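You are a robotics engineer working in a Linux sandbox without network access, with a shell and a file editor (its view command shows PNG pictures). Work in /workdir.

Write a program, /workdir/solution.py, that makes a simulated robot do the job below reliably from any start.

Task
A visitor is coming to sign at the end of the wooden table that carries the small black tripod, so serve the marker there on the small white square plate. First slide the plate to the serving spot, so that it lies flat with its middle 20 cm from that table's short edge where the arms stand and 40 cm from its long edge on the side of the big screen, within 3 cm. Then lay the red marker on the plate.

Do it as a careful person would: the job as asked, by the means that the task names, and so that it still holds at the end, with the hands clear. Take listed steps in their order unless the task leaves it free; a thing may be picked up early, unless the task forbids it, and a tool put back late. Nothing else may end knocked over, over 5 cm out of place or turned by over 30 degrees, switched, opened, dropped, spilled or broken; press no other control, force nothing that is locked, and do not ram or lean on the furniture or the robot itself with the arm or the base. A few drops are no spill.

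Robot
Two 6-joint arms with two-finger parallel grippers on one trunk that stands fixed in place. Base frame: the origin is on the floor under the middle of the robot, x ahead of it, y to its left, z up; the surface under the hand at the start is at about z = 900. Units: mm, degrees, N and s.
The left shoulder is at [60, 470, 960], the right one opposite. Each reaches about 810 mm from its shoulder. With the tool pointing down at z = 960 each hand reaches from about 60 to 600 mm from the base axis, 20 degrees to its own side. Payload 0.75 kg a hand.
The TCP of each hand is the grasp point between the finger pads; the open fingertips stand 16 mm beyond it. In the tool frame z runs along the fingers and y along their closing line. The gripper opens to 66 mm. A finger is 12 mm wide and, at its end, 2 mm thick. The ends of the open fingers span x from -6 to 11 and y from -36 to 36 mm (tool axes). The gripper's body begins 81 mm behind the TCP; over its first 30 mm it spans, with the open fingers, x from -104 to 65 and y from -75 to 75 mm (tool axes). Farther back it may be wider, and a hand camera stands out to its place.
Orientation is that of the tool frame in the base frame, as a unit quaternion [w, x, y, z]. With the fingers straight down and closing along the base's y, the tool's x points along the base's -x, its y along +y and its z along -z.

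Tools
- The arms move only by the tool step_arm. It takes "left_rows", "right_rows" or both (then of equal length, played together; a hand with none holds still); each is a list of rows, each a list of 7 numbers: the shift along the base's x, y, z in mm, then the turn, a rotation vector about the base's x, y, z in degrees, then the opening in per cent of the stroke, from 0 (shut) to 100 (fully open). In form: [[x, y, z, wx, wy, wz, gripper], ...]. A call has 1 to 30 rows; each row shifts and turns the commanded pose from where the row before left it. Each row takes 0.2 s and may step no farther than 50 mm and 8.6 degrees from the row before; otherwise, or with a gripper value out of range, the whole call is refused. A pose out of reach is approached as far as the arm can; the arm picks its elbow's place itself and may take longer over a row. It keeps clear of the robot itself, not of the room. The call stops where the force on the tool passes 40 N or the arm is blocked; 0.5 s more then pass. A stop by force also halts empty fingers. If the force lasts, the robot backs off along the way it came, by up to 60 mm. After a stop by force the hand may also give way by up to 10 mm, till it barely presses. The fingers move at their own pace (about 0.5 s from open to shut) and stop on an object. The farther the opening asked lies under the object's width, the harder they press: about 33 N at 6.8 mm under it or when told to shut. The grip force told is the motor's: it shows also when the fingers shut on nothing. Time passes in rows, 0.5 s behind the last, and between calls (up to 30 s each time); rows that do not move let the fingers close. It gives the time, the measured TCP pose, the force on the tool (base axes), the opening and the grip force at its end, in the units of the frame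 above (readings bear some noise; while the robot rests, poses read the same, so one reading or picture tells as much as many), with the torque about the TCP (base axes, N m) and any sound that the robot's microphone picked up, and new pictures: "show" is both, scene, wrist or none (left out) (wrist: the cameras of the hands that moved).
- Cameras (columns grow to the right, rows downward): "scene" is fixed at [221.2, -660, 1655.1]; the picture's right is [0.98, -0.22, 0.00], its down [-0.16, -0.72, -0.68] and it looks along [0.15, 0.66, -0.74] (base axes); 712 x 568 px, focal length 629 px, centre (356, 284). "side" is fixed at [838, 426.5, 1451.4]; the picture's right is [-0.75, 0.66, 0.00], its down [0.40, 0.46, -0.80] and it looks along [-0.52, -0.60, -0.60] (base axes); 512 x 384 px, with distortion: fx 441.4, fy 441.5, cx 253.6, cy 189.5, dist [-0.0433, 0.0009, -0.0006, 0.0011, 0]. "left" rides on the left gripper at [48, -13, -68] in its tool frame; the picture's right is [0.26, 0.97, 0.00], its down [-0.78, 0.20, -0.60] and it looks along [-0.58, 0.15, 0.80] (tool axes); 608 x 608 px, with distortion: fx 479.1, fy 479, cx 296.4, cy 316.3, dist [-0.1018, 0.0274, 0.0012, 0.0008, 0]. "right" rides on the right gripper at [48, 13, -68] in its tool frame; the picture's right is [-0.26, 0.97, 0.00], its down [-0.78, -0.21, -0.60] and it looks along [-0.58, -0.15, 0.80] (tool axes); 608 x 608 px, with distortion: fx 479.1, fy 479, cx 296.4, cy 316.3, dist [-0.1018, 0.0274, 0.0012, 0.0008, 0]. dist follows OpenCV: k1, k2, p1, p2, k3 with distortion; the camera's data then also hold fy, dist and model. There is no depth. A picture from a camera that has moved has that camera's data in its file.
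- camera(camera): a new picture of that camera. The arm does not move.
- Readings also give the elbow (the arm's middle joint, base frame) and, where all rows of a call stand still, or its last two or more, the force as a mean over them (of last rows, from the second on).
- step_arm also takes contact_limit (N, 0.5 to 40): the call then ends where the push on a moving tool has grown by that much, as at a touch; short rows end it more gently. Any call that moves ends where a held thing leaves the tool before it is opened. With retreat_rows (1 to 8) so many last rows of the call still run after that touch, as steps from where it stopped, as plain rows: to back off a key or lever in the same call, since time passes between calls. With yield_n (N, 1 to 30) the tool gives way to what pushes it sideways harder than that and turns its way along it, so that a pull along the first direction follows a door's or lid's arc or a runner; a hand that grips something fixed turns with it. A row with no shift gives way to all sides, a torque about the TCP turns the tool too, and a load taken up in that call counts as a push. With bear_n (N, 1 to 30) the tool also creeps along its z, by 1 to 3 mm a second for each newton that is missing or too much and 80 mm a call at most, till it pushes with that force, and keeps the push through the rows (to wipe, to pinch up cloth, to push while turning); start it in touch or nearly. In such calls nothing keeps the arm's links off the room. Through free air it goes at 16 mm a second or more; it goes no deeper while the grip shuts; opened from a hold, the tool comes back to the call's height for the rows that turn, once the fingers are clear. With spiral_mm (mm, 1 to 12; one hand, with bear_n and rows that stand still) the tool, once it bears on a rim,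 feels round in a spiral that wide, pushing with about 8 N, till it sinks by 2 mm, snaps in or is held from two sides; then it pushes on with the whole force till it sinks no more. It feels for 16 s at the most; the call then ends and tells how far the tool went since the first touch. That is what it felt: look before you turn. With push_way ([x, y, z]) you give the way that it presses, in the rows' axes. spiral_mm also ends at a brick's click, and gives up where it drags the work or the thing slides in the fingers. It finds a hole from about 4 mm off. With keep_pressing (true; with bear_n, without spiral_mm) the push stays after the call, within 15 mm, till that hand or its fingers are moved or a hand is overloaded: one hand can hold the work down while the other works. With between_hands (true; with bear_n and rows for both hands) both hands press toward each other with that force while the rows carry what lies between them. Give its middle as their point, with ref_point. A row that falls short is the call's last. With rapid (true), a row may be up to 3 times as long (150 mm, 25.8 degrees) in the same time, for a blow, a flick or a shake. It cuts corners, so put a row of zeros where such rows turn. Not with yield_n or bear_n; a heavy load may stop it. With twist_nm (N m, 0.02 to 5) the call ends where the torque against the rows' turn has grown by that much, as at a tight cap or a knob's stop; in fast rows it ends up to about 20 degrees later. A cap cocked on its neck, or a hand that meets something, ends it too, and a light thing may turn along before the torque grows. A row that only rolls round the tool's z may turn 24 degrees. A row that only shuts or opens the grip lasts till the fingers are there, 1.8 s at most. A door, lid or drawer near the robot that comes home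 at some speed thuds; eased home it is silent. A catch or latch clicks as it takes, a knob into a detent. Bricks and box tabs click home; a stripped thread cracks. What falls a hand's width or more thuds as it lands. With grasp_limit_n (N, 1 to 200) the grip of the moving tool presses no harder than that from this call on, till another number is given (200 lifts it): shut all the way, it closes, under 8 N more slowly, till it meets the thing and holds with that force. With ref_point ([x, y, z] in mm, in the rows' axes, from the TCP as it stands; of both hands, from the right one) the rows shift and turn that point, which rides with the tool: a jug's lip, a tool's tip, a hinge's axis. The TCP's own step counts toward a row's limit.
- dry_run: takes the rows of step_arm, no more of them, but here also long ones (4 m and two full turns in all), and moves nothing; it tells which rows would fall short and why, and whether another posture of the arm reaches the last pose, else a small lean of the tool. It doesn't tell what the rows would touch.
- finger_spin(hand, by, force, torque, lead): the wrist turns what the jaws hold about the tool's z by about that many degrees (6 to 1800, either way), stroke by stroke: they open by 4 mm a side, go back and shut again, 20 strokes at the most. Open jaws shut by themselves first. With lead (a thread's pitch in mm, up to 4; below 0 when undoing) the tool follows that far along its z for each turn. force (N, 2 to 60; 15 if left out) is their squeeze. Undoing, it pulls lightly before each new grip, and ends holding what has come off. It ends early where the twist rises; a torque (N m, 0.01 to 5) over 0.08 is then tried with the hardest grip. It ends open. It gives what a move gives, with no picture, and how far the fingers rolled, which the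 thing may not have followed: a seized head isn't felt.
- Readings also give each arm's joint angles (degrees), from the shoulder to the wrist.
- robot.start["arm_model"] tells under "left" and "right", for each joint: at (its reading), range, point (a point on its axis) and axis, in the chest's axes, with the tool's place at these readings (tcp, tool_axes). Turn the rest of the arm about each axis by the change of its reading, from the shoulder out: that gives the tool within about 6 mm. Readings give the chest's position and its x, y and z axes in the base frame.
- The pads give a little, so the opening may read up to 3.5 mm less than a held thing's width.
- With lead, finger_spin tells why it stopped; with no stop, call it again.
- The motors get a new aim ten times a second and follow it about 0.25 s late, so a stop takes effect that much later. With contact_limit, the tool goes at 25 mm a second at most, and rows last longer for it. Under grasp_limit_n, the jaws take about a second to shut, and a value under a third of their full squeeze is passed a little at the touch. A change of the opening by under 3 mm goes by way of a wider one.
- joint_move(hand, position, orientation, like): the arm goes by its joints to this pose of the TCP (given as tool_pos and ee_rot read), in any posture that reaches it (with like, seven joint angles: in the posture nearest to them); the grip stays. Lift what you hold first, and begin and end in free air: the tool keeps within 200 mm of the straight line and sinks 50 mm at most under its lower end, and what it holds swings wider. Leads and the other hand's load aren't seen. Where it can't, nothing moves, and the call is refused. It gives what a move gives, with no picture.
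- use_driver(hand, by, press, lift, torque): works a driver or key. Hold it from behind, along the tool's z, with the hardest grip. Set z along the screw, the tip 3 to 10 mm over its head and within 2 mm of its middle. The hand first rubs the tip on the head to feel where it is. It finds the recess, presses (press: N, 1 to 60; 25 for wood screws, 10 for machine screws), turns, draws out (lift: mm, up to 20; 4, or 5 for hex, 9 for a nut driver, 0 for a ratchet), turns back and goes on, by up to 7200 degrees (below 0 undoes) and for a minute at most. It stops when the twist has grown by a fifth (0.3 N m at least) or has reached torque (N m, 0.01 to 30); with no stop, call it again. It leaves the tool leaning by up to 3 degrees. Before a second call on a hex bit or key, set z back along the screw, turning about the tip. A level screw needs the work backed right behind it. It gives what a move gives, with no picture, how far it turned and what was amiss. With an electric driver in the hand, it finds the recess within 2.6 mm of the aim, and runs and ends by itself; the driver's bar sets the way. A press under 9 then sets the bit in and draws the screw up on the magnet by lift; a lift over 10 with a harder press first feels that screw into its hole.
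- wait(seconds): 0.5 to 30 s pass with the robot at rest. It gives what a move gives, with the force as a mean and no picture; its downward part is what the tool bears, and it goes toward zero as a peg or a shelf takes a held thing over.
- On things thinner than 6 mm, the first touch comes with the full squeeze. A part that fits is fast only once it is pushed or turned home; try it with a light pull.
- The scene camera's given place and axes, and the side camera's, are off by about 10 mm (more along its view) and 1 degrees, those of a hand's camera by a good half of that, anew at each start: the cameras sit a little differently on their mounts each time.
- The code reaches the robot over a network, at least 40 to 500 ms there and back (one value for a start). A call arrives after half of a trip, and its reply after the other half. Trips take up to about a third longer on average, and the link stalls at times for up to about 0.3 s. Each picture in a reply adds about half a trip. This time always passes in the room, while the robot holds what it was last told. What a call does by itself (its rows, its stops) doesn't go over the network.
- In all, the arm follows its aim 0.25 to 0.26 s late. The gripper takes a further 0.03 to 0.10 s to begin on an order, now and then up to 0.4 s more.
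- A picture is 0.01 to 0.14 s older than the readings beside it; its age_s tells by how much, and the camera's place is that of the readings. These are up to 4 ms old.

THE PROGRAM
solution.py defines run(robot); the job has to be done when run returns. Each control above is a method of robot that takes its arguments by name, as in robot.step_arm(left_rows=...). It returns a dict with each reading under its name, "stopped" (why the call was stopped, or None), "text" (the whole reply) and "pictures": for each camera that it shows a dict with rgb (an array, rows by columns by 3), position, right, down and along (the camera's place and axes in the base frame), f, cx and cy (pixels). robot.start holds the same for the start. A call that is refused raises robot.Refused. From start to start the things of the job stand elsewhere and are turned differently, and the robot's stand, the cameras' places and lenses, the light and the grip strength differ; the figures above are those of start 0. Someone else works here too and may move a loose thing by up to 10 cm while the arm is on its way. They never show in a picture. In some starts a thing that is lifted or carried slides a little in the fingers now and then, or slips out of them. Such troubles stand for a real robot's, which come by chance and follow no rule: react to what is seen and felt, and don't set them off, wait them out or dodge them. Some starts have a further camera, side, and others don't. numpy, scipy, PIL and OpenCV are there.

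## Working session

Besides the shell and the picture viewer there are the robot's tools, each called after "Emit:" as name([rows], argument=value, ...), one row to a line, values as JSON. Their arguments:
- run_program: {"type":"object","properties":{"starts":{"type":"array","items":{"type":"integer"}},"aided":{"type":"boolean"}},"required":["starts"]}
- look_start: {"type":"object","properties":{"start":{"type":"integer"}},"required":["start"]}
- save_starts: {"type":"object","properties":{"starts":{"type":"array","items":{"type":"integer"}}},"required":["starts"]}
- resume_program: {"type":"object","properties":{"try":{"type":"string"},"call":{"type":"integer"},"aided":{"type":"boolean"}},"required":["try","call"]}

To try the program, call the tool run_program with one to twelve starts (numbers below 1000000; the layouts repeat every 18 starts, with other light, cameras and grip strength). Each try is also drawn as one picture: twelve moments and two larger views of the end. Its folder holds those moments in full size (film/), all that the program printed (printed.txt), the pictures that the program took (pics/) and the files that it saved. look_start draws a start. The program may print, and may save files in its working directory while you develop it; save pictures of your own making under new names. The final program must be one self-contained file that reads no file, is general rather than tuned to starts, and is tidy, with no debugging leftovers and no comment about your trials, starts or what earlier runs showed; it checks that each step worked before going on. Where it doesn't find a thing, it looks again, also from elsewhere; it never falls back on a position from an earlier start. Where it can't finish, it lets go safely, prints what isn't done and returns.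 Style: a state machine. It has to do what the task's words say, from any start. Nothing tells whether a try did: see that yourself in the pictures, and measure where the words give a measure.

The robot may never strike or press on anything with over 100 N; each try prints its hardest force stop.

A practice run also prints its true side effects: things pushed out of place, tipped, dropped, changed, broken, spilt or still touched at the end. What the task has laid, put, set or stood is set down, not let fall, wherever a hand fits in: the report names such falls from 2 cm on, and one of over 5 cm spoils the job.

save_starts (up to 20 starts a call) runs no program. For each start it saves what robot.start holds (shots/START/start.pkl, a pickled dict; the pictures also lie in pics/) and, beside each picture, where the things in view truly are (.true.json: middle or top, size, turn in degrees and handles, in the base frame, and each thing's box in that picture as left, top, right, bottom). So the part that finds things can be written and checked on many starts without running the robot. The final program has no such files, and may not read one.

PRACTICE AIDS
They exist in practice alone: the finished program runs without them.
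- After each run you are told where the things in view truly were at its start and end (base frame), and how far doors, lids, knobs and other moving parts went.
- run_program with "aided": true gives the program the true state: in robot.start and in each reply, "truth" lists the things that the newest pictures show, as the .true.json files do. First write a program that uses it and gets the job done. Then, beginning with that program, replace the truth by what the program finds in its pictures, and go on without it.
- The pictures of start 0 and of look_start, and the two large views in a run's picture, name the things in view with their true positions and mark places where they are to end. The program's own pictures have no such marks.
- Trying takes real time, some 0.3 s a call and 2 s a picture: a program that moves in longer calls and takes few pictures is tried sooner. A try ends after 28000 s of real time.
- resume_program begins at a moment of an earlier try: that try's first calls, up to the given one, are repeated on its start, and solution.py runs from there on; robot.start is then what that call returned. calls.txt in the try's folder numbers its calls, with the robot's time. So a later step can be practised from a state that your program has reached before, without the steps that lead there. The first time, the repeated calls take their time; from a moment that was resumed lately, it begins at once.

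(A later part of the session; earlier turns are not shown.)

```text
truly, at the start (base frame, mm): coaster with transfer middle [508.0, -206.0, 903.0], turned -28.0 degrees; maple table top top [400.0, -210.0, 900.0], turned -90.0 degrees; red marker middle [606.0, 130.0, 907.0], turned -74.0 degrees; depth camera middle [404.0, 137.0, 919.0], turned -74.0 degrees; marker cap middle [548.0, 113.0, 907.0], turned -74.0 degrees; keypad ent key middle [604.0, 236.0, 921.0], slid to -0.0 (shut 0.0, open 4.0); keypad point key middle [605.0, 255.0, 921.0], slid to -0.0 (shut 0.0, open 4.0); delivery slip middle [422.0, 422.0, 900.0], its own corners [[379.0, 523.0, 900.0], [405.0, 314.0, 901.0], [465.0, 321.0, 901.0], [439.0, 530.0, 900.0]], 100% lying open; keypad tab key middle [628.0, 235.0, 921.0], slid to -0.0 (shut 0.0, open 4.0); keypad zero key middle [605.0, 284.0, 921.0], slid to -0.0 (shut 0.0, open 4.0); keypad three key middle [628.0, 254.0, 921.0], slid to -0.0 (shut 0.0, open 4.0); keypad two key middle [629.0, 273.0, 921.0], slid to -0.0 (shut 0.0, open 4.0); right key middle [606.0, 318.0, 921.0], slid to -0.0 (shut 0.0, open 4.0); keypad sum key middle [651.0, 235.0, 921.0], slid to -0.0 (shut 0.0, open 4.0); keypad one key middle [629.0, 292.0, 921.0], slid to -0.0 (shut 0.0, open 4.0); keypad six key middle [652.0, 254.0, 921.0], slid to -0.0 (shut 0.0, open 4.0)
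truly, at the end (base frame, mm): coaster with transfer middle [448.0, -44.0, 903.0], turned -27.0 degrees; maple table top top [400.0, -210.0, 900.0], turned -90.0 degrees; red marker middle [461.0, -61.0, 913.0], turned -152.0 degrees; depth camera middle [404.0, 137.0, 919.0], turned -74.0 degrees; delivery slip middle [422.0, 422.0, 900.0], its own corners [[379.0, 523.0, 900.0], [405.0, 314.0, 901.0], [465.0, 321.0, 901.0], [439.0, 530.0, 900.0]], 100% lying open; wireless keyboard middle [493.0, 470.0, 907.0], turned -87.0 degrees; keypad zero key middle [605.0, 284.0, 921.0], slid to -0.0 (shut 0.0, open 4.0); table tripod second leg middle [617.0, -261.0, 940.0], turned to -0.0 degrees (shut 0.0, open 48.0); keypad point key middle [605.0, 255.0, 921.0], slid to -0.0 (shut 0.0, open 4.0); keypad ent key middle [604.0, 236.0, 921.0], slid to -0.0 (shut 0.0, open 4.0); right key middle [606.0, 318.0, 921.0], slid to -0.0 (shut 0.0, open 4.0); down key middle [607.0, 337.0, 921.0], slid to -0.0 (shut 0.0, open 4.0); left key middle [607.0, 356.0, 921.0], slid to -0.0 (shut 0.0, open 4.0); marker cap middle [433.0, -8.0, 913.0], turned -152.0 degrees; right ctrl key middle [608.0, 387.0, 921.0], slid to -0.0 (shut 0.0, open 4.0); keypad two key middle [629.0, 273.0, 921.0], slid to -0.0 (shut 0.0, open 4.0)
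truly, parts that move: keypad ent key slides from 0 (shut) to 4 (open) mm: -0 at the start, -0 to -0 on the way, -0 at the end; keypad point key slides from 0 (shut) to 4 (open) mm: -0 at the start, -0 to -0 on the way, -0 at the end; keypad tab key slides from 0 (shut) to 4 (open) mm: -0 at the start, -0 to -0 on the way, -0 at the end; keypad zero key slides from 0 (shut) to 4 (open) mm: -0 at the start, -0 to -0 on the way, -0 at the end; keypad three key slides from 0 (shut) to 4 (open) mm: -0 at the start, -0 to -0 on the way, -0 at the end; keypad two key slides from 0 (shut) to 4 (open) mm: -0 at the start, -0 to -0 on the way, -0 at the end; right key slides from 0 (shut) to 4 (open) mm: -0 at the start, -0 to -0 on the way, -0 at the end; keypad sum key slides from 0 (shut) to 4 (open) mm: -0 at the start, -0 to -0 on the way, -0 at the end
Done: the plate lies 5 mm from the spot, the marker 12 mm from its middle.

start 204: the program ran to its end; ended at 132 s after 78 calls; force stops 0; side effects: none; picture: runs/027_start204/film.png
truly, at the start (base frame, mm): coaster with transfer middle [553.0, -200.0, 903.0], turned -9.0 degrees; maple table top top [450.0, -160.0, 900.0], turned -90.0 degrees; red marker middle [656.0, 180.0, 907.0], turned -74.0 degrees; depth camera middle [454.0, 187.0, 919.0], turned -74.0 degrees; marker cap middle [598.0, 163.0, 907.0], turned -74.0 degrees; keypad ent key middle [654.0, 286.0, 921.0], slid to -0.0 (shut 0.0, open 4.0); delivery slip middle [472.0, 472.0, 900.0], its own corners [[430.0, 572.0, 900.0], [455.0, 364.0, 901.0], [515.0, 371.0, 901.0], [489.0, 580.0, 900.0]], 100% lying open; keypad point key middle [655.0, 305.0, 921.0], slid to -0.0 (shut 0.0, open 4.0)
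truly, at the end (base frame, mm): coaster with transfer middle [503.0, -2.0, 903.0], turned -9.0 degrees; maple table top top [450.0, -160.0, 900.0], turned -90.0 degrees; red marker middle [505.0, -5.0, 913.0], turned -137.0 degrees; depth camera middle [454.0, 187.0, 919.0], turned -74.0 degrees; delivery slip middle [472.0, 472.0, 900.0], its own corners [[430.0, 572.0, 900.0], [455.0, 364.0, 901.0], [515.0, 371.0, 901.0], [489.0, 580.0, 900.0]], 100% lying open; marker cap middle [463.0, 39.0, 913.0], turned -137.0 degrees; wireless keyboard middle [543.0, 520.0, 907.0], turned -87.0 degrees; keypad ent key middle [654.0, 286.0, 921.0], slid to -0.0 (shut 0.0, open 4.0); keypad point key middle [655.0, 305.0, 921.0], slid to -0.0 (shut 0.0, open 4.0); keypad zero key middle [655.0, 333.0, 921.0], slid to -0.0 (shut 0.0, open 4.0); right key middle [656.0, 368.0, 921.0], slid to -0.0 (shut 0.0, open 4.0); down key middle [657.0, 387.0, 921.0], slid to -0.0 (shut 0.0, open 4.0); table tripod second leg middle [667.0, -211.0, 940.0], turned to -0.0 degrees (shut 0.0, open 48.0); keypad tab key middle [678.0, 285.0, 921.0], slid to -0.0 (shut 0.0, open 4.0); keypad three key middle [678.0, 304.0, 921.0], slid to -0.0 (shut 0.0, open 4.0); left key middle [657.0, 406.0, 921.0], slid to -0.0 (shut 0.0, open 4.0)
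truly, parts that move: keypad ent key slides from 0 (shut) to 4 (open) mm: -0 at the start, -0 to -0 on the way, -0 at the end; keypad point key slides from 0 (shut) to 4 (open) mm: -0 at the start, -0 to -0 on the way, -0 at the end; table tripod second leg turns from 0 (shut) to 48 (open) degrees: -0 at the start, -0 to -0 on the way, -0 at the end; table tripod first leg turns from 0 (shut) to 48 (open) degrees: -0 at the start, -0 to -0 on the way, -0 at the end; keypad zero key slides from 0 (shut) to 4 (open) mm: -0 at the start, -0 to -0 on the way, -0 at the end; right key slides from 0 (shut) to 4 (open) mm: -0 at the start, -0 to -0 on the way, -0 at the end; down key slides from 0 (shut) to 4 (open) mm: -0 at the start, -0 to -0 on the way, -0 at the end; keypad tab key slides from 0 (shut) to 4 (open) mm: -0 at the start, -0 to -0 on the way, -0 at the end
Done: the plate lies 5 mm from the spot, the marker 7 mm from its middle.

start 205: the program ran to its end; ended at 188 s after 107 calls; force stops 0; side effects: none; picture: runs/027_start205/film.png
truly, at the start (base frame, mm): coaster with transfer middle [607.0, -216.0, 903.0], turned -21.0 degrees; maple table top top [500.0, -110.0, 900.0], turned -90.0 degrees; red marker middle [706.0, 230.0, 907.0], turned -74.0 degrees; depth camera middle [504.0, 237.0, 919.0], turned -74.0 degrees; marker cap middle [648.0, 213.0, 907.0], turned -74.0 degrees; delivery slip middle [522.0, 522.0, 900.0], its own corners [[479.0, 623.0, 900.0], [505.0, 414.0, 901.0], [565.0, 421.0, 901.0], [539.0, 630.0, 900.0]], 100% lying open; keypad ent key middle [704.0, 336.0, 921.0], slid to -0.0 (shut 0.0, open 4.0)
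truly, at the end (base frame, mm): coaster with transfer middle [551.0, 53.0, 903.0], turned -19.0 degrees; maple table top top [500.0, -110.0, 900.0], turned -90.0 degrees; red marker middle [547.0, 40.0, 913.0], turned -142.0 degrees; depth camera middle [504.0, 237.0, 919.0], turned -74.0 degrees; marker cap middle [510.0, 88.0, 913.0], turned -142.0 degrees; delivery slip middle [522.0, 522.0, 900.0], its own corners [[479.0, 623.0, 900.0], [505.0, 414.0, 901.0], [565.0, 421.0, 901.0], [539.0, 630.0, 900.0]], 100% lying open; keypad ent key middle [704.0, 336.0, 921.0], slid to -0.0 (shut 0.0, open 4.0); keypad point key middle [705.0, 355.0, 921.0], slid to -0.0 (shut 0.0, open 4.0); keypad zero key middle [705.0, 384.0, 921.0], slid to -0.0 (shut 0.0, open 4.0); wireless keyboard middle [593.0, 570.0, 907.0], turned -87.0 degrees; right key middle [706.0, 418.0, 921.0], slid to -0.0 (shut 0.0, open 4.0); keypad tab key middle [728.0, 335.0, 921.0], slid to -0.0 (shut 0.0, open 4.0); keypad three key middle [728.0, 354.0, 921.0], slid to -0.0 (shut 0.0, open 4.0); down key middle [707.0, 437.0, 921.0], slid to -0.0 (shut 0.0, open 4.0); keypad two key middle [729.0, 373.0, 921.0], slid to -0.0 (shut 0.0, open 4.0); keypad one key middle [729.0, 392.0, 921.0], slid to -0.0 (shut 0.0, open 4.0)
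truly, parts that move: keypad ent key slides from 0 (shut) to 4 (open) mm: -0 at the start, -0 to -0 on the way, -0 at the end; keypad point key slides from 0 (shut) to 4 (open) mm: -0 at the start, -0 to -0 on the way, -0 at the end; keypad zero key slides from 0 (shut) to 4 (open) mm: -0 at the start, -0 to -0 on the way, -0 at the end; right key slides from 0 (shut) to 4 (open) mm: -0 at the start, -0 to -0 on the way, -0 at the end; keypad tab key slides from 0 (shut) to 4 (open) mm: -0 at the start, -0 to -0 on the way, -0 at the end; keypad three key slides from 0 (shut) to 4 (open) mm: -0 at the start, -0 to -0 on the way, -0 at the end; down key slides from 0 (shut) to 4 (open) mm: -0 at the start, -0 to -0 on the way, -0 at the end; keypad two key slides from 0 (shut) to 4 (open) mm: -0 at the start, -0 to -0 on the way, -0 at the end
Done: the plate lies 1 mm from the spot, the marker 10 mm from its middle.

start 206: the program ran to its end; ended at 143 s after 85 calls; force stops 0; side effects: none; picture: runs/027_start206/film.png
truly, at the start (base frame, mm): coaster with transfer middle [566.0, -241.0, 903.0], turned 108.0 degrees; maple table top top [450.0, -160.0, 900.0], turned -90.0 degrees; red marker middle [656.0, 180.0, 907.0], turned -74.0 degrees; depth camera middle [454.0, 187.0, 919.0], turned -74.0 degrees; marker cap middle [598.0, 163.0, 907.0], turned -74.0 degrees; delivery slip middle [472.0, 472.0, 900.0], its own corners [[430.0, 572.0, 900.0], [455.0, 364.0, 901.0], [515.0, 371.0, 901.0], [489.0, 580.0, 900.0]], 100% lying open
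truly, at the end (base frame, mm): coaster with transfer middle [497.0, -4.0, 903.0], turned 108.0 degrees; maple table top top [450.0, -160.0, 900.0], turned -90.0 degrees; red marker middle [500.0, -5.0, 913.0], turned -129.0 degrees; depth camera middle [454.0, 187.0, 919.0], turned -74.0 degrees; delivery slip middle [472.0, 472.0, 900.0], its own corners [[430.0, 572.0, 900.0], [455.0, 364.0, 901.0], [515.0, 371.0, 901.0], [489.0, 580.0, 900.0]], 100% lying open; marker cap middle [454.0, 33.0, 913.0], turned -129.0 degrees; keypad ent key middle [654.0, 286.0, 921.0], slid to -0.0 (shut 0.0, open 4.0); keypad point key middle [655.0, 305.0, 921.0], slid to -0.0 (shut 0.0, open 4.0); wireless keyboard middle [543.0, 520.0, 907.0], turned -87.0 degrees; keypad zero key middle [655.0, 333.0, 921.0], slid to -0.0 (shut 0.0, open 4.0); right key middle [656.0, 368.0, 921.0], slid to -0.0 (shut 0.0, open 4.0); table tripod second leg middle [667.0, -211.0, 940.0], turned to -0.0 degrees (shut 0.0, open 48.0); down key middle [657.0, 387.0, 921.0], slid to -0.0 (shut 0.0, open 4.0); keypad tab key middle [678.0, 285.0, 921.0], slid to -0.0 (shut 0.0, open 4.0); keypad three key middle [678.0, 304.0, 921.0], slid to -0.0 (shut 0.0, open 4.0); left key middle [657.0, 406.0, 921.0], slid to -0.0 (shut 0.0, open 4.0)
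truly, parts that move: keypad ent key slides from 0 (shut) to 4 (open) mm: -0 at the start, -0 to -0 on the way, -0 at the end; keypad point key slides from 0 (shut) to 4 (open) mm: -0 at the start, -0 to -0 on the way, -0 at the end; keypad zero key slides from 0 (shut) to 4 (open) mm: -0 at the start, -0 to -0 on the way, -0 at the end; right key slides from 0 (shut) to 4 (open) mm: -0 at the start, -0 to -0 on the way, -0 at the end; down key slides from 0 (shut) to 4 (open) mm: -0 at the start, -0 to -0 on the way, -0 at the end; keypad tab key slides from 0 (shut) to 4 (open) mm: -0 at the start, -0 to -0 on the way, -0 at the end; keypad three key slides from 0 (shut) to 4 (open) mm: -0 at the start, -0 to -0 on the way, -0 at the end; left key slides from 0 (shut) to 4 (open) mm: -0 at the start, -0 to -0 on the way, -0 at the end
Done: the plate lies 2 mm from the spot, the marker 7 mm from its middle.

start 207: the program ran to its end; ended at 149 s after 90 calls; force stops 0; side effects: none; picture: runs/027_start207/film.png
truly, at the start (base frame, mm): coaster with transfer middle [476.0, -147.0, 903.0], turned -49.0 degrees; maple table top top [450.0, -160.0, 900.0], turned -90.0 degrees; red marker middle [656.0, 180.0, 907.0], turned -74.0 degrees; depth camera middle [454.0, 187.0, 919.0], turned -74.0 degrees; marker cap middle [598.0, 163.0, 907.0], turned -74.0 degrees; table tripod second leg middle [667.0, -211.0, 940.0], turned to -0.0 degrees (shut 0.0, open 48.0); table tripod middle [727.0, -175.0, 1007.0], turned -90.0 degrees; table tripod first leg middle [718.0, -106.0, 940.0], turned to -0.0 degrees (shut 0.0, open 48.0); keypad ent key middle [654.0, 286.0, 921.0], slid to -0.0 (shut 0.0, open 4.0)
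truly, at the end (base frame, mm): coaster with transfer middle [496.0, -5.0, 903.0], turned -48.0 degrees; maple table top top [450.0, -160.0, 900.0], turned -90.0 degrees; red marker middle [500.0, -17.0, 913.0], turned -121.0 degrees; depth camera middle [454.0, 187.0, 919.0], turned -74.0 degrees; delivery slip middle [472.0, 472.0, 900.0], its own corners [[430.0, 572.0, 900.0], [455.0, 364.0, 901.0], [515.0, 371.0, 901.0], [489.0, 580.0, 900.0]], 100% lying open; marker cap middle [449.0, 15.0, 913.0], turned -121.0 degrees; keypad ent key middle [654.0, 286.0, 921.0], slid to -0.0 (shut 0.0, open 4.0); keypad point key middle [655.0, 305.0, 921.0], slid to -0.0 (shut 0.0, open 4.0); wireless keyboard middle [543.0, 520.0, 907.0], turned -87.0 degrees; keypad zero key middle [655.0, 333.0, 921.0], slid to -0.0 (shut 0.0, open 4.0); right key middle [656.0, 368.0, 921.0], slid to -0.0 (shut 0.0, open 4.0); table tripod second leg middle [667.0, -211.0, 940.0], turned to -0.0 degrees (shut 0.0, open 48.0); down key middle [657.0, 387.0, 921.0], slid to -0.0 (shut 0.0, open 4.0); keypad tab key middle [678.0, 285.0, 921.0], slid to -0.0 (shut 0.0, open 4.0); keypad three key middle [678.0, 304.0, 921.0], slid to -0.0 (shut 0.0, open 4.0); keypad two key middle [679.0, 323.0, 921.0], slid to -0.0 (shut 0.0, open 4.0)
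truly, parts that move: table tripod second leg turns from 0 (shut) to 48 (open) degrees: -0 at the start, -0 to -0 on the way, -0 at the end; table tripod first leg turns from 0 (shut) to 48 (open) degrees: -0 at the start, -0 to -0 on the way, -0 at the end; keypad ent key slides from 0 (shut) to 4 (open) mm: -0 at the start, -0 to -0 on the way, -0 at the end; keypad point key slides from 0 (shut) to 4 (open) mm: -0 at the start, -0 to -0 on the way, -0 at the end; keypad zero key slides from 0 (shut) to 4 (open) mm: -0 at the start, -0 to -0 on the way, -0 at the end; right key slides from 0 (shut) to 4 (open) mm: -0 at the start, -0 to -0 on the way, -0 at the end; down key slides from 0 (shut) to 4 (open) mm: -0 at the start, -0 to -0 on the way, -0 at the end; keypad tab key slides from 0 (shut) to 4 (open) mm: -0 at the start, -0 to -0 on the way, -0 at the end
Done: the plate lies 5 mm from the spot, the marker 8 mm from its middle.

start 208: the program ran to its end; ended at 169 s after 93 calls; force stops 0; side effects: none; picture: runs/027_start208/film.png
truly, at the start (base frame, mm): coaster with transfer middle [402.0, -210.0, 903.0], turned -136.0 degrees; maple table top top [400.0, -110.0, 900.0], turned -90.0 degrees; red marker middle [606.0, 230.0, 907.0], turned -74.0 degrees; depth camera middle [404.0, 237.0, 919.0], turned -74.0 degrees; marker cap middle [548.0, 213.0, 907.0], turned -74.0 degrees; keypad ent key middle [604.0, 336.0, 921.0], slid to -0.0 (shut 0.0, open 4.0); keypad point key middle [605.0, 355.0, 921.0], slid to -0.0 (shut 0.0, open 4.0); keypad tab key middle [628.0, 335.0, 921.0], slid to -0.0 (shut 0.0, open 4.0); keypad zero key middle [605.0, 384.0, 921.0], slid to -0.0 (shut 0.0, open 4.0); keypad three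 key middle [628.0, 354.0, 921.0], slid to -0.0 (shut 0.0, open 4.0); keypad two key middle [629.0, 373.0, 921.0], slid to -0.0 (shut 0.0, open 4.0); keypad sum key middle [651.0, 335.0, 921.0], slid to -0.0 (shut 0.0, open 4.0); delivery slip middle [422.0, 522.0, 900.0], its own corners [[379.0, 623.0, 900.0], [405.0, 414.0, 901.0], [465.0, 421.0, 901.0], [439.0, 630.0, 900.0]], 100% lying open; right key middle [606.0, 418.0, 921.0], slid to -0.0 (shut 0.0, open 4.0); keypad six key middle [652.0, 354.0, 921.0], slid to -0.0 (shut 0.0, open 4.0); keypad one key middle [629.0, 392.0, 921.0], slid to -0.0 (shut 0.0, open 4.0)
truly, at the end (base frame, mm): coaster with transfer middle [448.0, 46.0, 903.0], turned -135.0 degrees; maple table top top [400.0, -110.0, 900.0], turned -90.0 degrees; red marker middle [456.0, 47.0, 913.0], turned -155.0 degrees; depth camera middle [404.0, 237.0, 919.0], turned -74.0 degrees; marker cap middle [431.0, 102.0, 913.0], turned -155.0 degrees; delivery slip middle [422.0, 522.0, 900.0], its own corners [[379.0, 623.0, 900.0], [405.0, 414.0, 901.0], [465.0, 421.0, 901.0], [439.0, 630.0, 900.0]], 100% lying open; keypad ent key middle [604.0, 336.0, 921.0], slid to -0.0 (shut 0.0, open 4.0); keypad point key middle [605.0, 355.0, 921.0], slid to -0.0 (shut 0.0, open 4.0); keypad zero key middle [605.0, 384.0, 921.0], slid to -0.0 (shut 0.0, open 4.0); keypad tab key middle [628.0, 335.0, 921.0], slid to -0.0 (shut 0.0, open 4.0); keypad three key middle [628.0, 354.0, 921.0], slid to -0.0 (shut 0.0, open 4.0); keypad two key middle [629.0, 373.0, 921.0], slid to -0.0 (shut 0.0, open 4.0); table tripod second leg middle [617.0, -161.0, 940.0], turned to -0.0 degrees (shut 0.0, open 48.0); keypad one key middle [629.0, 392.0, 921.0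], slid to -0.0 (shut 0.0, open 4.0); keypad sum key middle [651.0, 335.0, 921.0], slid to -0.0 (shut 0.0, open 4.0); keypad six key middle [652.0, 354.0, 921.0], slid to -0.0 (shut 0.0, open 4.0)
truly, parts that move: keypad ent key slides from 0 (shut) to 4 (open) mm: -0 at the start, -0 to -0 on the way, -0 at the end; keypad point key slides from 0 (shut) to 4 (open) mm: -0 at the start, -0 to -0 on the way, -0 at the end; keypad tab key slides from 0 (shut) to 4 (open) mm: -0 at the start, -0 to -0 on the way, -0 at the end; keypad zero key slides from 0 (shut) to 4 (open) mm: -0 at the start, -0 to -0 on the way, -0 at the end; keypad three key slides from 0 (shut) to 4 (open) mm: -0 at the start, -0 to -0 on the way, -0 at the end; keypad two key slides from 0 (shut) to 4 (open) mm: -0 at the start, -0 to -0 on the way, -0 at the end; keypad sum key slides from 0 (shut) to 4 (open) mm: -0 at the start, -0 to -0 on the way, -0 at the end; right key slides from 0 (shut) to 4 (open) mm: -0 at the start, -0 to -0 on the way, -0 at the end
Done: the plate lies 6 mm from the spot, the marker 12 mm from its middle.

start 209: the program ran to its end; ended at 136 s after 87 calls; force stops 0; side effects: none; picture: runs/027_start209/film.png
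truly, at the start (base frame, mm): coaster with transfer middle [515.0, -254.0, 903.0], turned -38.0 degrees; maple table top top [500.0, -210.0, 900.0], turned -90.0 degrees; red marker middle [706.0, 130.0, 907.0], turned -74.0 degrees; depth camera middle [504.0, 137.0, 919.0], turned -74.0 degrees; marker cap middle [648.0, 113.0, 907.0], turned -74.0 degrees; delivery slip middle [522.0, 422.0, 900.0], its own corners [[479.0, 523.0, 900.0], [505.0, 314.0, 901.0], [565.0, 321.0, 901.0], [539.0, 530.0, 900.0]], 100% lying open
truly, at the end (base frame, mm): coaster with transfer middle [553.0, -54.0, 903.0], turned -38.0 degrees; maple table top top [500.0, -210.0, 900.0], turned -90.0 degrees; red marker middle [557.0, -66.0, 913.0], turned -137.0 degrees; depth camera middle [504.0, 137.0, 919.0], turned -74.0 degrees; delivery slip middle [522.0, 422.0, 900.0], its own corners [[479.0, 523.0, 900.0], [505.0, 314.0, 901.0], [565.0, 321.0, 901.0], [539.0, 530.0, 900.0]], 100% lying open; wireless keyboard middle [593.0, 470.0, 907.0], turned -87.0 degrees; marker cap middle [515.0, -22.0, 913.0], turned -137.0 degrees; keypad zero key middle [705.0, 284.0, 921.0], slid to -0.0 (shut 0.0, open 4.0); keypad point key middle [705.0, 255.0, 921.0], slid to -0.0 (shut 0.0, open 4.0); keypad ent key middle [704.0, 236.0, 921.0], slid to -0.0 (shut 0.0, open 4.0); right key middle [706.0, 318.0, 921.0], slid to -0.0 (shut 0.0, open 4.0); down key middle [707.0, 337.0, 921.0], slid to -0.0 (shut 0.0, open 4.0); table tripod second leg middle [717.0, -261.0, 940.0], turned to -0.0 degrees (shut 0.0, open 48.0); left key middle [707.0, 356.0, 921.0], slid to -0.0 (shut 0.0, open 4.0); right ctrl key middle [708.0, 387.0, 921.0], slid to -0.0 (shut 0.0, open 4.0); keypad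 two key middle [729.0, 273.0, 921.0], slid to -0.0 (shut 0.0, open 4.0)
truly, parts that move: table tripod second leg turns from 0 (shut) to 48 (open) degrees: -0 at the start, -0 to -0 on the way, -0 at the end; keypad zero key slides from 0 (shut) to 4 (open) mm: -0 at the start, -0 to -0 on the way, -0 at the end; keypad point key slides from 0 (shut) to 4 (open) mm: -0 at the start, -0 to -0 on the way, -0 at the end; keypad ent key slides from 0 (shut) to 4 (open) mm: -0 at the start, -0 to -0 on the way, -0 at the end; right key slides from 0 (shut) to 4 (open) mm: -0 at the start, -0 to -0 on the way, -0 at the end; down key slides from 0 (shut) to 4 (open) mm: -0 at the start, -0 to -0 on the way, -0 at the end; left key slides from 0 (shut) to 4 (open) mm: -0 at the start, -0 to -0 on the way, -0 at the end; right ctrl key slides from 0 (shut) to 4 (open) mm: -0 at the start, -0 to -0 on the way, -0 at the end
Done: the plate lies 4 mm from the spot, the marker 5 mm from its middle.

start 210: the program ran to its end; ended at 119 s after 87 calls; force stops 0; side effects: none; picture: runs/027_start210/film.png
truly, at the start (base frame, mm): coaster with transfer middle [514.0, -124.0, 903.0], turned 128.0 degrees; maple table top top [400.0, -210.0, 900.0], turned -90.0 degrees; red marker middle [606.0, 130.0, 907.0], turned -74.0 degrees; depth camera middle [404.0, 137.0, 919.0], turned -74.0 degrees; marker cap middle [548.0, 113.0, 907.0], turned -74.0 degrees; table tripod second leg middle [617.0, -261.0, 940.0], turned to -0.0 degrees (shut 0.0, open 48.0); delivery slip middle [422.0, 422.0, 900.0], its own corners [[379.0, 523.0, 900.0], [405.0, 314.0, 901.0], [465.0, 321.0, 901.0], [439.0, 530.0, 900.0]], 100% lying open; table tripod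 middle [677.0, -225.0, 1007.0], turned -90.0 degrees; table tripod first leg middle [669.0, -156.0, 940.0], turned to -0.0 degrees (shut 0.0, open 48.0); keypad ent key middle [604.0, 236.0, 921.0], slid to -0.0 (shut 0.0, open 4.0); keypad point key middle [605.0, 255.0, 921.0], slid to -0.0 (shut 0.0, open 4.0); keypad zero key middle [605.0, 284.0, 921.0], slid to -0.0 (shut 0.0, open 4.0); keypad tab key middle [628.0, 235.0, 921.0], slid to -0.0 (shut 0.0, open 4.0); keypad three key middle [628.0, 254.0, 921.0], slid to -0.0 (shut 0.0, open 4.0); keypad two key middle [629.0, 273.0, 921.0], slid to -0.0 (shut 0.0, open 4.0); right key middle [606.0, 318.0, 921.0], slid to -0.0 (shut 0.0, open 4.0)
truly, at the end (base frame, mm): coaster with transfer middle [449.0, -59.0, 903.0], turned 129.0 degrees; maple table top top [400.0, -210.0, 900.0], turned -90.0 degrees; red marker middle [444.0, -66.0, 913.0], turned -165.0 degrees; depth camera middle [404.0, 137.0, 919.0], turned -74.0 degrees; delivery slip middle [422.0, 422.0, 900.0], its own corners [[379.0, 523.0, 900.0], [405.0, 314.0, 901.0], [465.0, 321.0, 901.0], [439.0, 530.0, 900.0]], 100% lying open; wireless keyboard middle [493.0, 470.0, 907.0], turned -87.0 degrees; keypad zero key middle [605.0, 284.0, 921.0], slid to -0.0 (shut 0.0, open 4.0); keypad point key middle [605.0, 255.0, 921.0], slid to -0.0 (shut 0.0, open 4.0); right key middle [606.0, 318.0, 921.0], slid to -0.0 (shut 0.0, open 4.0); keypad ent key middle [604.0, 236.0, 921.0], slid to -0.0 (shut 0.0, open 4.0); down key middle [607.0, 337.0, 921.0], slid to -0.0 (shut 0.0, open 4.0); table tripod second leg middle [617.0, -261.0, 940.0], turned to -0.0 degrees (shut 0.0, open 48.0); left key middle [607.0, 356.0, 921.0], slid to -0.0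 (shut 0.0, open 4.0); right ctrl key middle [608.0, 387.0, 921.0], slid to -0.0 (shut 0.0, open 4.0); keypad two key middle [629.0, 273.0, 921.0], slid to -0.0 (shut 0.0, open 4.0); keypad one key middle [629.0, 292.0, 921.0], slid to -0.0 (shut 0.0, open 4.0)
truly, parts that move: table tripod second leg turns from 0 (shut) to 48 (open) degrees: -0 at the start, -0 to -0 on the way, -0 at the end; table tripod first leg turns from 0 (shut) to 48 (open) degrees: -0 at the start, -0 to -0 on the way, -0 at the end; keypad ent key slides from 0 (shut) to 4 (open) mm: -0 at the start, -0 to -0 on the way, -0 at the end; keypad point key slides from 0 (shut) to 4 (open) mm: -0 at the start, -0 to -0 on the way, -0 at the end; keypad zero key slides from 0 (shut) to 4 (open) mm: -0 at the start, -0 to -0 on the way, -0 at the end; keypad tab key slides from 0 (shut) to 4 (open) mm: -0 at the start, -0 to -0 on the way, -0 at the end; keypad three key slides from 0 (shut) to 4 (open) mm: -0 at the start, -0 to -0 on the way, -0 at the end; keypad two key slides from 0 (shut) to 4 (open) mm: -0 at the start, -0 to -0 on the way, -0 at the end
Done: the plate lies 7 mm from the spot, the marker 8 mm from its middle.

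start 211: the program ran to its end; ended at 133 s after 88 calls; force stops 0; side effects: none; picture: runs/027_start211/film.png
truly, at the start (base frame, mm): coaster with transfer middle [492.0, -172.0, 903.0], turned 149.0 degrees; maple table top top [450.0, -160.0, 900.0], turned -90.0 degrees; red marker middle [656.0, 180.0, 907.0], turned -74.0 degrees; depth camera middle [454.0, 187.0, 919.0], turned -74.0 degrees; marker cap middle [598.0, 163.0, 907.0], turned -74.0 degrees; delivery slip middle [472.0, 472.0, 900.0], its own corners [[429.0, 573.0, 900.0], [455.0, 364.0, 901.0], [515.0, 371.0, 901.0], [489.0, 580.0, 900.0]], 100% lying open; keypad ent key middle [654.0, 286.0, 921.0], slid to -0.0 (shut 0.0, open 4.0)
truly, at the end (base frame, mm): coaster with transfer middle [495.0, 3.0, 903.0], turned 150.0 degrees; maple table top top [450.0, -160.0, 900.0], turned -90.0 degrees; red marker middle [501.0, -19.0, 913.0], turned -150.0 degrees; depth camera middle [454.0, 187.0, 919.0], turned -74.0 degrees; delivery slip middle [472.0, 472.0, 900.0], its own corners [[429.0, 573.0, 900.0], [455.0, 364.0, 901.0], [515.0, 371.0, 901.0], [489.0, 580.0, 900.0]], 100% lying open; marker cap middle [471.0, 33.0, 913.0], turned -150.0 degrees; keypad ent key middle [654.0, 286.0, 921.0], slid to -0.0 (shut 0.0, open 4.0); wireless keyboard middle [543.0, 520.0, 907.0], turned -87.0 degrees; keypad point key middle [655.0, 305.0, 921.0], slid to -0.0 (shut 0.0, open 4.0); keypad zero key middle [655.0, 334.0, 921.0], slid to -0.0 (shut 0.0, open 4.0); right key middle [656.0, 368.0, 921.0], slid to -0.0 (shut 0.0, open 4.0); down key middle [657.0, 387.0, 921.0], slid to -0.0 (shut 0.0, open 4.0); table tripod second leg middle [667.0, -211.0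, 940.0], turned to -0.0 degrees (shut 0.0, open 48.0); keypad tab key middle [678.0, 285.0, 921.0], slid to -0.0 (shut 0.0, open 4.0); keypad three key middle [678.0, 304.0, 921.0], slid to -0.0 (shut 0.0, open 4.0); left key middle [657.0, 406.0, 921.0], slid to -0.0 (shut 0.0, open 4.0)
truly, parts that move: keypad ent key slides from 0 (shut) to 4 (open) mm: -0 at the start, -0 to -0 on the way, -0 at the end; table tripod second leg turns from 0 (shut) to 48 (open) degrees: -0 at the start, -0 to -0 on the way, -0 at the end; table tripod first leg turns from 0 (shut) to 48 (open) degrees: -0 at the start, -0 to -0 on the way, -0 at the end; keypad point key slides from 0 (shut) to 4 (open) mm: -0 at the start, -0 to -0 on the way, -0 at the end; keypad zero key slides from 0 (shut) to 4 (open) mm: -0 at the start, -0 to -0 on the way, -0 at the end; right key slides from 0 (shut) to 4 (open) mm: -0 at the start, -0 to -0 on the way, -0 at the end; down key slides from 0 (shut) to 4 (open) mm: -0 at the start, -0 to -0 on the way, -0 at the end; keypad tab key slides from 0 (shut) to 4 (open) mm: -0 at the start, -0 to -0 on the way, -0 at the end
Done: the plate lies 3 mm from the spot, the marker 13 mm from its middle.
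```

```bash
cd /workdir && ls runs | tail -20 && wc -l solution.py && md5sum solution.py && for d in runs/027_start*; do echo "== $d"; cat $d/printed.txt; wc -l < $d/calls.txt; done
```

```text
026_start130
026_start135
026_start139
026_start142
026_start143
026_start144
026_start145
026_start29
027_start200
027_start201
027_start202
027_start203
027_start204
027_start205
027_start206
027_start207
027_start208
027_start209
027_start210
027_start211
1097 solution.py
414987b3755a587ef34bb7b469467f65  solution.py
== runs/027_start200
Done: the plate lies 3 mm from the spot, the marker 1 mm from its middle.
82
== runs/027_start201
Done: the plate lies 7 mm from the spot, the marker 10 mm from its middle.
81
== runs/027_start202
Done: the plate lies 3 mm from the spot, the marker 5 mm from its middle.
78
== runs/027_start203
Done: the plate lies 5 mm from the spot, the marker 12 mm from its middle.
79
== runs/027_start204
Done: the plate lies 5 mm from the spot, the marker 7 mm from its middle.
78
== runs/027_start205
Done: the plate lies 1 mm from the spot, the marker 10 mm from its middle.
107
== runs/027_start206
Done: the plate lies 2 mm from the spot, the marker 7 mm from its middle.
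85
== runs/027_start207
Done: the plate lies 5 mm from the spot, the marker 8 mm from its middle.
90
== runs/027_start208
Done: the plate lies 6 mm from the spot, the marker 12 mm from its middle.
93
== runs/027_start209
Done: the plate lies 4 mm from the spot, the marker 5 mm from its middle.
87
== runs/027_start210
Done: the plate lies 7 mm from the spot, the marker 8 mm from its middle.
87
== runs/027_start211
Done: the plate lies 3 mm from the spot, the marker 13 mm from its middle.
88
```

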